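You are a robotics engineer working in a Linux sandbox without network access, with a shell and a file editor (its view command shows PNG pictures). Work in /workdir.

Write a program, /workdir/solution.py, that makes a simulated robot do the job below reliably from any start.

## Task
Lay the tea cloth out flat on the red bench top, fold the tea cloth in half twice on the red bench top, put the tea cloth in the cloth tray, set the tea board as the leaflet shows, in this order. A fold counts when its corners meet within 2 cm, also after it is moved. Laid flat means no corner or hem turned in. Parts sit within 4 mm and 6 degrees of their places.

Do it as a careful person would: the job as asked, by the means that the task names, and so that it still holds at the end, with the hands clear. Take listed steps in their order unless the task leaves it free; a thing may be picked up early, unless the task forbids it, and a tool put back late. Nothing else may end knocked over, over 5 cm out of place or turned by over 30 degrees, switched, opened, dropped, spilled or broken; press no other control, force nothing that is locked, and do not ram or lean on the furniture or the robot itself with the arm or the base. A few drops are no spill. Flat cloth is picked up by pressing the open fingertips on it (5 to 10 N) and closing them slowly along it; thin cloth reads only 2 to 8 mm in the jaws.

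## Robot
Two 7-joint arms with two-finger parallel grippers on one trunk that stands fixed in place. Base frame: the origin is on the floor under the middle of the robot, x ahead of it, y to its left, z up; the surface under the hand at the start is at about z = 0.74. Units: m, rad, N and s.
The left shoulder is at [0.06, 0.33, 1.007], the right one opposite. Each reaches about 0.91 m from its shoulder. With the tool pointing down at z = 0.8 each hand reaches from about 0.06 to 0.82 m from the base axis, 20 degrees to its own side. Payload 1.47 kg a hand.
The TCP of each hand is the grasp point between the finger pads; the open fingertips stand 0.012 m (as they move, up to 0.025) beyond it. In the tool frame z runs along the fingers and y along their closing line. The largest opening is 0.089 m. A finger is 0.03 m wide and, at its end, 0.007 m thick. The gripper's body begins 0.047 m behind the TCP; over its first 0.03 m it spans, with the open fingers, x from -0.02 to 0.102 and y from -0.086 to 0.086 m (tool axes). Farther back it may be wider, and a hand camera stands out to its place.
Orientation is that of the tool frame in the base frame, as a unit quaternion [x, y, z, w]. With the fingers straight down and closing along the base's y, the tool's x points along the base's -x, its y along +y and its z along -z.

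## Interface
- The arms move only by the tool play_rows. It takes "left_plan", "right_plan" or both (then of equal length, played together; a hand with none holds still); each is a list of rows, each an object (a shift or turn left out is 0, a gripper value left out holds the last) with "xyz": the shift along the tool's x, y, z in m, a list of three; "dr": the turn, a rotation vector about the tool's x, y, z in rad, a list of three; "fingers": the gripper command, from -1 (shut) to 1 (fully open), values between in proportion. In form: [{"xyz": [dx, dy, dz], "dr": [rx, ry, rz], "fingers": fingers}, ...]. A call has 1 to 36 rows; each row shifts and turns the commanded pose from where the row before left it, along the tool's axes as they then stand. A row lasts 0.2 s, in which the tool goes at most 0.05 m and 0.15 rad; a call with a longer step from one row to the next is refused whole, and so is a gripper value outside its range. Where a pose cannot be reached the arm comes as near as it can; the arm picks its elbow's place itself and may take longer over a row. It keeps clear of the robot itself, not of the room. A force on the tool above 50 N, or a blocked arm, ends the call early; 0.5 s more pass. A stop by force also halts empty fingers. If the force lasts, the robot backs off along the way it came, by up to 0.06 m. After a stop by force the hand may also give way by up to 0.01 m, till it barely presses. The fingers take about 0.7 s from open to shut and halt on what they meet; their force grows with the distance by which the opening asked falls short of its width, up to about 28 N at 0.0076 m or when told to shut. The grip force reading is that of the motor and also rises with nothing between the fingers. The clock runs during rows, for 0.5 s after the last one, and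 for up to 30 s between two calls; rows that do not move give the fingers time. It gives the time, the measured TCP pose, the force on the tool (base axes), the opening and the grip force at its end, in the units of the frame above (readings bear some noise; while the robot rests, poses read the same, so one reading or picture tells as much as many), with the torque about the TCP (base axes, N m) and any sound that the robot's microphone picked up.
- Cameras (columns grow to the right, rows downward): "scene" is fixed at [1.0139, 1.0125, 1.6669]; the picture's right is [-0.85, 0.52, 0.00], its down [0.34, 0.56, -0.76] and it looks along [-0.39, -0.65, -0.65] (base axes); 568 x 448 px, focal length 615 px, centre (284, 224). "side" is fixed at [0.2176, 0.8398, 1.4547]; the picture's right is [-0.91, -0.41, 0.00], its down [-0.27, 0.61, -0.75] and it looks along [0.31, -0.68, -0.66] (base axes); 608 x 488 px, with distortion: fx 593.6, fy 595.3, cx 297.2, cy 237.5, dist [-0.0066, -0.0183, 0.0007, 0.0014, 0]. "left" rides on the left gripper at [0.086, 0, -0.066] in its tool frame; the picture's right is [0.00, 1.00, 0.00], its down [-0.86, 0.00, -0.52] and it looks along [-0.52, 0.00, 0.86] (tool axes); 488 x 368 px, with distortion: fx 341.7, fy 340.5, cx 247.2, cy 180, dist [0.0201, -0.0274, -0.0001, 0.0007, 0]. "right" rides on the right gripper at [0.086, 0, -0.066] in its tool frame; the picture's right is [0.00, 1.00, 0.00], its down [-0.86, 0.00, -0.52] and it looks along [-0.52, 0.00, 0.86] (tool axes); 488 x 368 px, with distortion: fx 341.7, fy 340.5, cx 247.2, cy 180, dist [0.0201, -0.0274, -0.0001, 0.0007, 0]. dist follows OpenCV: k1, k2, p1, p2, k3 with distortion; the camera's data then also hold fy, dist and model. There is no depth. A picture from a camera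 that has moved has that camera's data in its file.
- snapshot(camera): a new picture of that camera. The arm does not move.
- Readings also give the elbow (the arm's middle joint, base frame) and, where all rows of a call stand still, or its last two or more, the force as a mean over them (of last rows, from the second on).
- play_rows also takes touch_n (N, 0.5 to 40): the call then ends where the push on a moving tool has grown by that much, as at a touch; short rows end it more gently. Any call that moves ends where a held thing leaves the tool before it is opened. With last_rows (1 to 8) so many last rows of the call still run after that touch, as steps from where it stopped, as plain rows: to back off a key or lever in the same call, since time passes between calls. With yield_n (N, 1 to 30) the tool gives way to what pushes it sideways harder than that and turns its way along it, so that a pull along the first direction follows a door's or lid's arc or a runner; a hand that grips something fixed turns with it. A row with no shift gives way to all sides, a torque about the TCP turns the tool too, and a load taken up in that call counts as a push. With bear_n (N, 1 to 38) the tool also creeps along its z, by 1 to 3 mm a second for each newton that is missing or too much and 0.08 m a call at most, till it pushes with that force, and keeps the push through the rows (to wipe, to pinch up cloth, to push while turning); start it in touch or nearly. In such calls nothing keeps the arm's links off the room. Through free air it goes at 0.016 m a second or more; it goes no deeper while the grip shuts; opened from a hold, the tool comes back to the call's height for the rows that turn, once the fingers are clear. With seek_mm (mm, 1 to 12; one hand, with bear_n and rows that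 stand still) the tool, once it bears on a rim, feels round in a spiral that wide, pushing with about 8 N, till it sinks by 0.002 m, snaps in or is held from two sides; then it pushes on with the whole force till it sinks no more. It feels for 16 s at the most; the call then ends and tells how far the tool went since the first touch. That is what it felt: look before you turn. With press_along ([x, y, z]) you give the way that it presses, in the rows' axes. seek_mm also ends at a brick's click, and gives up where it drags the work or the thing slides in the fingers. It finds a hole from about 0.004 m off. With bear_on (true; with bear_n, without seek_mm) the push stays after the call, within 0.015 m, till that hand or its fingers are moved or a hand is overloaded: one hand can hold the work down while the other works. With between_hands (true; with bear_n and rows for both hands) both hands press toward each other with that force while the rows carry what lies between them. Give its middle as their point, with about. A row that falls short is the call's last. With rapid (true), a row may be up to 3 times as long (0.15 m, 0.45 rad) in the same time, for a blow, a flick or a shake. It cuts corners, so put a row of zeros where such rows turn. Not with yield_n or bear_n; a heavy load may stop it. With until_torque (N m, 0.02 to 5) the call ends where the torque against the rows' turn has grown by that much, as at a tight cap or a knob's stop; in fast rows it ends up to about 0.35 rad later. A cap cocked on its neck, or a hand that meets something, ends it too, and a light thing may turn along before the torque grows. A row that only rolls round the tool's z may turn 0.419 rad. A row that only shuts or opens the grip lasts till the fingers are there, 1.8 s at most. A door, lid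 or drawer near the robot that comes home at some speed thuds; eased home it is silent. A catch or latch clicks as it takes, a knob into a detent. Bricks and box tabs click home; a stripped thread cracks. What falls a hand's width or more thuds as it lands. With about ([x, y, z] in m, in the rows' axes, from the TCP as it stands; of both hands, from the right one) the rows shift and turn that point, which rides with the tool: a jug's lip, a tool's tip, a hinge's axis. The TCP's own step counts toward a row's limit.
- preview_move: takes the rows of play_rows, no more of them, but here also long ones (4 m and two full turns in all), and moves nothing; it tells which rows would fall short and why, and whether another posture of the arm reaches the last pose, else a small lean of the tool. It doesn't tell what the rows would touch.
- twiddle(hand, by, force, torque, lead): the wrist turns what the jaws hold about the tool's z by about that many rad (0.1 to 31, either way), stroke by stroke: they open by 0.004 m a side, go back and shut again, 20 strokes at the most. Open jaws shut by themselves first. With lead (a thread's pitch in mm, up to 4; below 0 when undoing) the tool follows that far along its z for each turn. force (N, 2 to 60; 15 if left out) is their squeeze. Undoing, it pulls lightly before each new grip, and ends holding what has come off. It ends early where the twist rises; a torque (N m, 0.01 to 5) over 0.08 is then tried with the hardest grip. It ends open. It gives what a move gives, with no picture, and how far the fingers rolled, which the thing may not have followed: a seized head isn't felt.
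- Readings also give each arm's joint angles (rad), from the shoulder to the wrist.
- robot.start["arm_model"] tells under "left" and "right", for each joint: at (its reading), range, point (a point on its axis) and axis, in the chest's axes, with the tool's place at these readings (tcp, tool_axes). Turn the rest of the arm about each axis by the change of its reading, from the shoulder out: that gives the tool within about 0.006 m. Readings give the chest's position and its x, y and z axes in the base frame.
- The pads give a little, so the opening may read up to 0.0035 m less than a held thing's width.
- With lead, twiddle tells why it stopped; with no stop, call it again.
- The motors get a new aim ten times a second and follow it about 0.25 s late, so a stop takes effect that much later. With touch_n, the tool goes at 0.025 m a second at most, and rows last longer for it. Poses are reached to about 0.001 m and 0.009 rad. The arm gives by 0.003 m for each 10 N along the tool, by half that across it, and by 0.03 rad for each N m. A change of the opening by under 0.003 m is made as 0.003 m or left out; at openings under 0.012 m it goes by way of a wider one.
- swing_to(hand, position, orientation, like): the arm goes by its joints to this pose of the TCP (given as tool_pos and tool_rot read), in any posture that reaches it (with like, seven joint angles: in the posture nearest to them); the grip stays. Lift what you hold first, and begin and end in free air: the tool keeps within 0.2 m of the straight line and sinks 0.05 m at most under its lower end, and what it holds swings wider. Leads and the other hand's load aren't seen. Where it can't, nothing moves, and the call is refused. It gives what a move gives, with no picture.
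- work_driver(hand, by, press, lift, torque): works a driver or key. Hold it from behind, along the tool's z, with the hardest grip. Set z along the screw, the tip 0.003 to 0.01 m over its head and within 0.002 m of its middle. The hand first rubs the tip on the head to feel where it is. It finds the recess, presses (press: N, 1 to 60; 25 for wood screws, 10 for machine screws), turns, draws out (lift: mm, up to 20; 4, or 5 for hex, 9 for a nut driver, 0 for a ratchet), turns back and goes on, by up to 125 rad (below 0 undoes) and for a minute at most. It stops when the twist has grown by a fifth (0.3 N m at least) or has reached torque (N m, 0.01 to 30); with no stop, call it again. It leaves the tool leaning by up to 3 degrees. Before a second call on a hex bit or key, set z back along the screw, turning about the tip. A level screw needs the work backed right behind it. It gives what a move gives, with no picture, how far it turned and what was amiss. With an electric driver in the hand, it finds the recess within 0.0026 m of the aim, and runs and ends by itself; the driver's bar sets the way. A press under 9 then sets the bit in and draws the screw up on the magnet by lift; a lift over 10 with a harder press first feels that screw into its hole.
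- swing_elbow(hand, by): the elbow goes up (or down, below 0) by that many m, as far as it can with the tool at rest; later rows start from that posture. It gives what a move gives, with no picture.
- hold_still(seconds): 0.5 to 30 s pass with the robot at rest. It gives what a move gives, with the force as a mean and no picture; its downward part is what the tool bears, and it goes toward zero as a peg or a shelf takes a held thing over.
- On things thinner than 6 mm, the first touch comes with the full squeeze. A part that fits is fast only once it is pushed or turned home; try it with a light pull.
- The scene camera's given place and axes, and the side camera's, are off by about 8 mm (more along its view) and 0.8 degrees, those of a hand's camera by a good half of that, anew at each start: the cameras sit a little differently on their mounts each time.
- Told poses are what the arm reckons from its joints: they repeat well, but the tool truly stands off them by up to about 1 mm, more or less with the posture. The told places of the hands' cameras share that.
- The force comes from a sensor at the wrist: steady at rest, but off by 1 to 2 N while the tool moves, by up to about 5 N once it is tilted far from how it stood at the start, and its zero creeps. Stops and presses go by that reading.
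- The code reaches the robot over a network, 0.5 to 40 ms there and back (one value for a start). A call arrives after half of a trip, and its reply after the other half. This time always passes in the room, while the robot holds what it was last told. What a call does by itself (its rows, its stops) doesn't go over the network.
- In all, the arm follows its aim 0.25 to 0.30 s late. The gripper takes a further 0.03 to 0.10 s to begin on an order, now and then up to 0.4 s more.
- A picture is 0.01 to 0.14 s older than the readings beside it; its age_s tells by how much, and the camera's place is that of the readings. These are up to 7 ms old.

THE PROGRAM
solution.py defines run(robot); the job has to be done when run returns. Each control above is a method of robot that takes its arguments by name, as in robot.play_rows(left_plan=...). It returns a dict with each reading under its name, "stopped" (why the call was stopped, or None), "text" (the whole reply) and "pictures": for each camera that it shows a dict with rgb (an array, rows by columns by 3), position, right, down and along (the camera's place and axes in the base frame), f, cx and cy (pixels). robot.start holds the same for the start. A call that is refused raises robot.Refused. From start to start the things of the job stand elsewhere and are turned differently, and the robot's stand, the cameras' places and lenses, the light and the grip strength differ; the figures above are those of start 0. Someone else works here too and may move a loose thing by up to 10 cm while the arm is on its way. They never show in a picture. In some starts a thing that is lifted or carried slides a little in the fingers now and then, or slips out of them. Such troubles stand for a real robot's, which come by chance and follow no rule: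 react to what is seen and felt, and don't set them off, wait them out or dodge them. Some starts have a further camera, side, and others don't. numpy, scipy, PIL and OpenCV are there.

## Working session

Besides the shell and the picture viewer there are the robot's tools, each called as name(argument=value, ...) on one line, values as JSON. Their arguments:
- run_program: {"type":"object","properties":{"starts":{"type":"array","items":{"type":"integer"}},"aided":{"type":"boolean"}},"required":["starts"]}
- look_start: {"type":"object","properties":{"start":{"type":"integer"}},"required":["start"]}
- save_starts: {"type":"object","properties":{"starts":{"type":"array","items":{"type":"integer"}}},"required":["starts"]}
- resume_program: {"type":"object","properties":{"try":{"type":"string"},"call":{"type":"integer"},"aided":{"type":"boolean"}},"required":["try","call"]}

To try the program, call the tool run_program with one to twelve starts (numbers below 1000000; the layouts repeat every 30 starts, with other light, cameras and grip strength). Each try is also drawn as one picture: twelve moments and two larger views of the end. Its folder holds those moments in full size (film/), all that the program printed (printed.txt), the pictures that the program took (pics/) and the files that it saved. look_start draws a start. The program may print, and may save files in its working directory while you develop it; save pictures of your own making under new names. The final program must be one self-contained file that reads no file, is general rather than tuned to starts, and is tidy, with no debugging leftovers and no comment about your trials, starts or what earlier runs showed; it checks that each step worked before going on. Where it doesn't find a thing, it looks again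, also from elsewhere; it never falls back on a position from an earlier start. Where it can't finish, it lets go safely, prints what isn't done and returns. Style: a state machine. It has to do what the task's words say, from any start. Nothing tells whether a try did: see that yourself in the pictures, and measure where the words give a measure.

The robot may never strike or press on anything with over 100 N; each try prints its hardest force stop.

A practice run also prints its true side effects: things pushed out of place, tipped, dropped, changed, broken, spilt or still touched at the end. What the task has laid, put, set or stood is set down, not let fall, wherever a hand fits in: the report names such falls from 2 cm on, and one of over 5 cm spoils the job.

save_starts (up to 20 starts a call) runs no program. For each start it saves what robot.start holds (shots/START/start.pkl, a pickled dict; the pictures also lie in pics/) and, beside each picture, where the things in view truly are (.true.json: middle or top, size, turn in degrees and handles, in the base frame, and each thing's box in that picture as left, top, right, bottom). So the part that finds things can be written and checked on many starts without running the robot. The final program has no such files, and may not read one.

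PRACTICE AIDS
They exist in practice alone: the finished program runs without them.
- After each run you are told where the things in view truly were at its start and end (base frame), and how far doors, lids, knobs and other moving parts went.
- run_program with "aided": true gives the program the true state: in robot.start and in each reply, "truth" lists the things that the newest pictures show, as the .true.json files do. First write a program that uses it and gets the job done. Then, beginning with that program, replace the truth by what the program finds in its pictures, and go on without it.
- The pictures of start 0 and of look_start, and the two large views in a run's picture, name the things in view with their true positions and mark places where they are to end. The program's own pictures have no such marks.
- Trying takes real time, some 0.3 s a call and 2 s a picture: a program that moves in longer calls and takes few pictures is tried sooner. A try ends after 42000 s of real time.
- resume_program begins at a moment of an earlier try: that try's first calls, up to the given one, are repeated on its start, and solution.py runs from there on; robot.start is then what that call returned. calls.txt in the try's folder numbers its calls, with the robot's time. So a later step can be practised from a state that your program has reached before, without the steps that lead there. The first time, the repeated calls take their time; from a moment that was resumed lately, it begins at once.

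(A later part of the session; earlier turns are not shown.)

View /workdir/view/a.png

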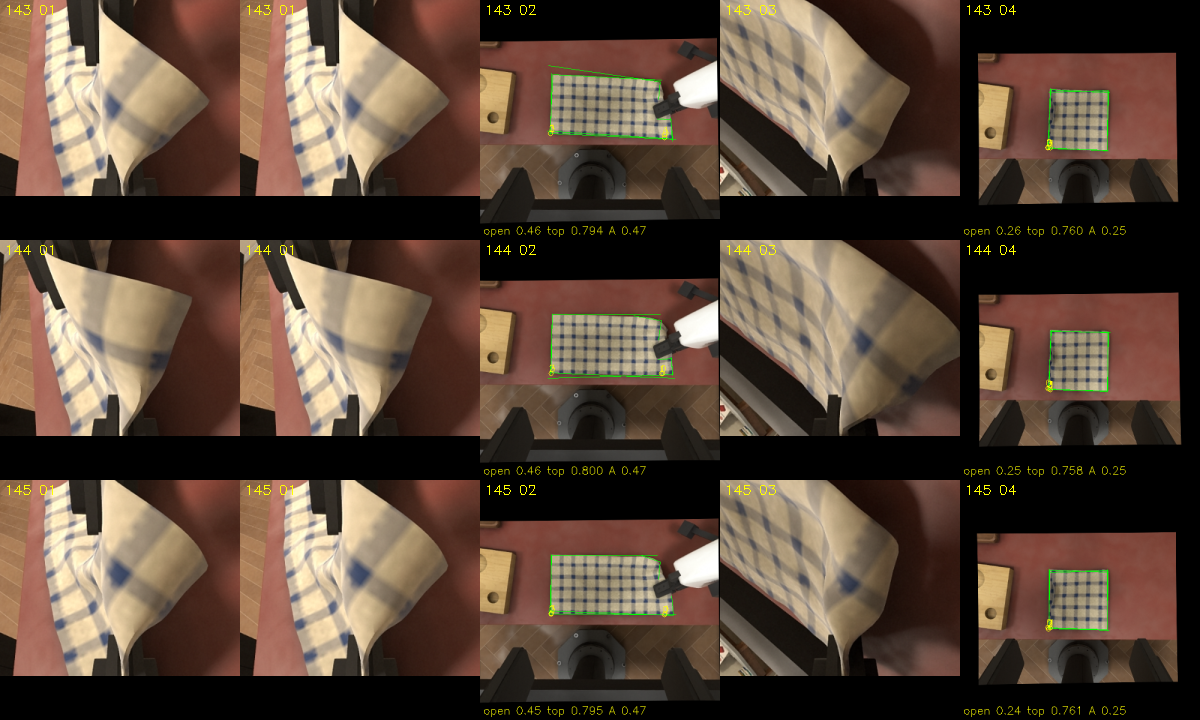

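```bash
cd /workdir; ls dev; wc -l dev/m_*.py; cat dev/final.py; cat dev/mk.sh
```

```text
base0.py
checks.py
chk1.py
chk2.py
chk3.py
clr.py
cols.sh
cshots.py
cz.py
dr.py
dr2.py
draws.py
e1.py
e10.py
e11.py
e12.py
e13.py
e14.py
e15.py
e16.py
e17.py
e18.py
e19.py
e2.py
e20.py
e21.py
e22.py
e23.py
e24.py
e25.py
e26.py
e26_good.py
e27.py
e28.py
e29.py
e3.py
e30.py
e31.py
e32.py
e33.py
e34.py
e4.py
e40.py
e41.py
e42.py
e43.py
e44.py
e45.py
e46.py
e47.py
e48.py
e49.py
e5.py
e50.py
e51.py
e52.py
e53.py
e54.py
e55.py
e56.py
e6.py
e7.py
e8.py
e9.py
ed.py
edge.py
final.py
first.sh
fl.sh
flat.py
folds.py
folds2.py
folds3.py
folds4.py
gab.py
gab2.py
head.py
heaps.py
held.py
hems.py
hemveto.py
hl.py
hs.py
hs2.py
hs3.py
hv.py
kite.py
last.sh
lay.py
layers.py
ld.py
lib.py
lid.py
looks.py
m_arm.py
m_bench.py
m_cloth.py
m_geo.py
m_job.py
m_parts.py
m_view.py
mk.sh
mock.py
mock2.py
mock3.py
mont.py
mounts071.pkl
names.py
notch.py
old_cloth.py
osh.sh
pairfit.py
pairfit2.py
pairfit3.py
pairs.py
phase.py
pics.sh
plan_tow.py
policy.py
rows.sh
sc.py
sc2.py
scr.py
seq.sh
show.sh
sides.py
sl.sh
spine.py
sq.sh
stows.py
stretch.py
t1.py
t2.py
tipshow.py
top.py
topc.py
tracks.py
trk2.py
trk3.py
tuck.py
variant.txt
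virt.py
vis0.py
wv.py
x_cloth.py
x_dbg.py
x_truth.py
zoom.py
   154 dev/m_arm.py
   365 dev/m_bench.py
   876 dev/m_cloth.py
   153 dev/m_geo.py
   236 dev/m_job.py
   283 dev/m_parts.py
   101 dev/m_view.py
  2168 total
"""builds the clean solution.py"""
import re, subprocess
parts = [open('/workdir/dev/%s.py' % n).read().strip('\n') for n in 'm_geo m_arm m_view m_bench m_parts m_cloth m_job'.split()]
src = open('/workdir/dev/top.py').read() + '\n\n\n'.join(parts) + '\n\n\ndef run(robot):\n    Job(robot).work()\n'
src = '\n'.join(l for l in src.split('\n') if not re.match(r'\s*(\w+ = )?dbg\(', l))
src = src.replace('self.shot = self.robot.snapshot(camera=hand)\n        view = View(self.shot["pictures"][hand],', 'picture = self.robot.snapshot(camera=hand)["pictures"][hand]\n        view = View(picture,')
assert 'dbg' not in src and 'log(' not in src.replace('np.log(', '') and '.shot' not in src
compile(src, 'solution.py', 'exec')
open('/workdir/solution.py', 'w').write(src)
subprocess.run(['python3', '/workdir/dev/names.py'])
print(len(src.split('\n')), 'lines')
#!/bin/bash
cd /workdir/dev; cat head.py m_geo.py m_arm.py m_view.py m_bench.py m_parts.py m_cloth.py m_job.py x_dbg.py "$@" > ../solution.py; python3 -m py_compile ../solution.py && rm -rf ../__pycache__
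python3 /workdir/dev/names.py
```

```bash
cd /workdir; cat dev/m_job.py
```

```text
class Job:
    """The state machine. Each state is a method that returns the name of the next one."""

    STEPS = ("lay the cloth flat", "fold the cloth twice", "put the cloth in the tray", "set the tea board")
    STATES = {  # how often a state may be entered, and the state that follows if it goes wrong
        "wake": (3, "wake"), "clear": (30, "survey"), "survey": (20, "survey"), "shift_heap": (4, "survey"),
        "judge": (250, "survey"), "slide_heap": (30, "judge"), "draw_hem": (40, "judge"), "lay_anew": (40, "judge"),
        "tow": (70, "judge"), "scrape": (50, "judge"), "smooth": (50, "judge"), "shake_out": (16, "judge"),
        "fold": (7, "judge"), "stow": (9, "survey"), "judge_tray": (10, "survey"), "set_board": (50, "survey")}
    MEANS = {  # from how large a share of the cloth on which means are tried in turn, while none gets it further
        0.8: "smooth scrape smooth scrape smooth scrape smooth scrape smooth lay_anew " * 3,
        0.6: "lay_anew scrape tow lay_anew scrape tow lay_anew draw_hem lay_anew",
        0.0: "lay_anew draw_hem lay_anew draw_hem lay_anew draw_hem lay_anew"}

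    def __init__(self, robot):
        self.arms = Arms(robot)
        self.bench = Bench(self.arms)
        self.parts = Parts(self.arms, self.bench)
        self.spreader = Spreader(self.arms, self.bench)
        self.folder = Folder(self.arms, self.bench)
        self.done, self.tries = 0, Counter()
        self.cloth_at = self.sight = None
        self.start_afresh(0.0)

    def start_afresh(self, share):
        """Forgets which means were tried, as the cloth lies in a new way."""
        self.best_share, self.lately, self.towed = share, Counter(), []
        if share < 0.6:
            self.trailed = []

    def work(self):
        state = "wake"
        state = dbg(restore, self, state)
        while state:
            dbg(enter, self, state)
            most, fallback = self.STATES[state]
            self.tries[state] += 1
            self.lately[state] += 1
            if self.tries[state] > most:
                break
            try:
                state = getattr(self, state)()
            except (Trouble, ValueError, IndexError) as trouble:
                print("%s: %s" % (state, trouble))
                dbg(trouble_log, self, trouble)
                self.let_go()
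                state = fallback
        self.let_go()
        if self.done < len(self.STEPS):
            print("Not done: " + ", ".join(self.STEPS[self.done:]))

    def let_go(self):
        """Frees both hands and takes them to their places of rest."""
        for _ in range(3):
            try:
                if self.bench.zone is not None:
                    self.spreader.let_go()
                self.arms.park(HANDS)
                return
            except Trouble as trouble:
                dbg(log, "TROUBLE in let_go", trouble)
                print("letting go: %s" % trouble)
                self.arms.untangle()

    def wake(self):
        for hand in HANDS:
            self.arms.swing(hand, HOME[hand])
        self.bench.survey()
        self.bench.calibrate()
        self.bench.choose_zone()
        dbg(log, "zone", self.bench.zone, "near", self.bench.near, "far", self.bench.far, "parts", len(self.bench.loose))
        return "clear"

    def survey(self):
        self.bench.survey()
        return "set_board" if self.done >= 3 else "clear"

    def clear(self):
        """Moves one part out of the way of the cloth."""
        bench, folded = self.bench, self.done == 2

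        def cost(places):
            hindrance = bench.hindrance(places, folded, 0.012)
            return (norm(places - part.at) + 0.4 * (reach("left", places) > 0.68) + 9 * (bench.tray.distance(places) < 0.1)
                    + np.where(hindrance < bench.hindrance(part.at, folded) - 0.5, 10 * hindrance, np.inf))

        blocking = sorted((part for part in bench.loose if bench.hindrance(part.at, folded) > folded), key=lambda part: bench.hindrance(part.at, folded))
        may_shift = not folded and self.tries["shift_heap"] < 3
        covered = may_shift and bench.covered()
        for part in () if covered else blocking:
            if self.parts.move_aside(part, cost):
                return "clear"
        for hand in HANDS:
            self.parts.retire(hand)
        self.cloth_at = bench.heap_middle()
        if self.cloth_at is None:
            return "judge_tray"
        bench.clutter &= ~bench.heap
        hidden = len(bench.loose) < len(SEATS) and not self.tries["judge"] and not self.tries["shift_heap"]
        stuck = may_shift and any(bench.off_zone(part.at) < -0.04 for part in blocking)
        return "shift_heap" if covered or hidden or stuck else "judge"

    def shift_heap(self):
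        """Takes the cloth off parts that it hides or hems in."""
        sight = self.spreader.look("left", self.cloth_at, 0.45)
        self.arms.park(["left"])
        self.spreader.shift_heap(sight)
        return "survey"

    def judge(self):
        """Looks how the cloth lies, and picks the means to get it flat."""
        sight = self.sight = self.spreader.look("left", self.cloth_at, 0.53)
        self.arms.park(["left"])
        self.cloth_at, share = sight.centre, sight.open_share()
        if sight.is_stack():
            return "stow" if self.done == 2 else "shake_out"
        if not self.best_share - 0.2 < share < self.best_share + 0.03:
            self.start_afresh(share)
        if norm(sight.centre - self.cloth_place()) > (0.045 if share < 0.33 else 0.15 if share < 0.6 else 0.105) and self.lately["slide_heap"] < 2:
            return "slide_heap"
        self.done = int(sight.is_flat())
        if self.done:
            return "fold" if share > 0.99 or self.lately["smooth"] > 1 else "smooth"
        sharp = share > 0.8 and sight.cuts.max() < BLUNT and self.lately["smooth"] < 2
        barred = {"smooth": sight.cuts.max() > 0.07, "scrape": sharp or not sight.tucks([]),
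                  "lay_anew": not self.spreader.hem_grips(sight)}
        due = Counter()
        for state in next(means for least, means in self.MEANS.items() if share > least).split():
            due[state] += 1
            if self.lately[state] < due[state] and not barred.get(state):
                return state
        return "shake_out"

    def cloth_place(self):
        """Where the cloth should lie: a heap to one side, so that there is room to draw it out."""
        return self.bench.zone + np.array([-0.01, 0.08]) * (self.sight.open_share() < 0.33)

    def slide_heap(self):
        if self.spreader.slide_heap(self.sight, self.cloth_place()):
            self.cloth_at = self.bench.zone
        return "judge"

    def draw_hem(self):
        if self.spreader.draw_hem(self.sight, self.lately["draw_hem"] - 1):
            self.cloth_at = self.bench.zone
        return "judge"

    def tow(self):
        way = self.spreader.tow(self.sight, self.towed)
        if way is not None:
            self.towed.append(way)
            self.cloth_at = self.bench.zone
        return "judge"

    def scrape(self):
        """Uses the bench's edge, unless the robot's stand leaves no drop behind it."""
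        if self.bench.near < 0.2:
            return "tow"
        self.cloth_at, self.trailed = self.bench.zone, []
        self.towed = self.spreader.scrape(self.sight, self.towed)
        return "judge"

    def shake_out(self):
        """Lifts the cloth by one spot, each time by another, and lays it down loosely for a new beginning."""
        self.start_afresh(0.0)
        self.done, self.cloth_at = 0, self.sight.centre
        hand = self.spreader.take_up(self.sight, 2.4 * self.tries["shake_out"])
        self.cloth_at = self.bench.zone
        self.spreader.put_down(hand, self.bench.zone, 0.17)
        return "judge"

    def lay_anew(self):
        self.cloth_at = self.bench.zone
        options = self.spreader.hem_grips(self.sight, trailed=self.trailed)
        lay = options[0 if self.sight.open_share() > 0.75 else (self.lately["lay_anew"] - 1) % len(options)]
        self.trailed = self.trailed[-4:] + [lay]
        self.spreader.lay_anew(lay)
        turn = np.arccos(lay.trail) - lay.bearing
        self.trailed = [old._replace(bearing=old.bearing + turn) for old in self.trailed]
        return "judge"

    def smooth(self):
        self.spreader.smooth(self.sight)
        return "judge"

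    def fold(self):
        self.start_afresh(0.0)
        self.cloth_at = self.folder.fold_second(self.folder.take_side(self.folder.fold_first(self.sight)))
        self.folder.pat_corners(self.folder.look("left", self.cloth_at, 0.35, 0.008))
        if not self.folder.check(self.cloth_at, 0)[0]:
            raise Trouble("the folds are not clean")
        self.done = 2
        return "stow"

    def stow(self):
        """Draws the folded cloth into the tray, unless a part has to be moved out of its way first."""
        bench = self.bench
        bench.find_tray()
        sight = self.folder.look("left", self.cloth_at, 0.35, 0.008)
        self.cloth_at = sight.centre
        if not sight.is_stack():
            raise Trouble("the folds are not clean")
        tail, edge = sight.middles[np.argsort(sight.middles[:, 0])[[0, -1]]]
        bench.track = bench.tow_track(tail, angle_of(edge - tail), 10)
        self.arms.park(["left"])
        if self.lately["stow"] == 1 and any(bench.off_track(part.at) < -0.02 for part in bench.loose):
            return "survey"
        self.folder.stow(edge, *bench.track)
        return "judge_tray"

    def judge_tray(self):
        """Looks whether the cloth lies in the tray with its corners together; if not, it is taken out again."""
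        self.bench.find_tray()
        clean, self.sight = self.folder.check(self.bench.tray.centre, self.bench.track[1][-1], self.bench.tray)
        self.arms.park(["left"])
        if self.done < 2:
            return "shake_out"
        self.done = 3 if clean else 0
        return "survey"

    def set_board(self):
        """Checks the board, and brings the next part of the leaflet nearer to it or sets it."""
        bench = self.bench
        view = self.parts.review_board()
        seat = next((seat for seat in SEATS if seat not in bench.seated), None)
        if seat is None:
            self.done = 4
            return None
        bench.loose = [part for part in bench.loose if not part.base]
        bench.loose += self.parts.strays(view, seat)
        parts = sorted((part for part in bench.loose if part.kind is seat.kind), key=lambda part: (-part.base, norm(part.at - bench.board.centre)))
        if not parts:
            raise Trouble("the %s is not in view" % seat.kind.name)
        if not self.parts.bring_near(parts[0], seat):
            self.parts.seat(parts[0], seat)
        return "set_board"
```

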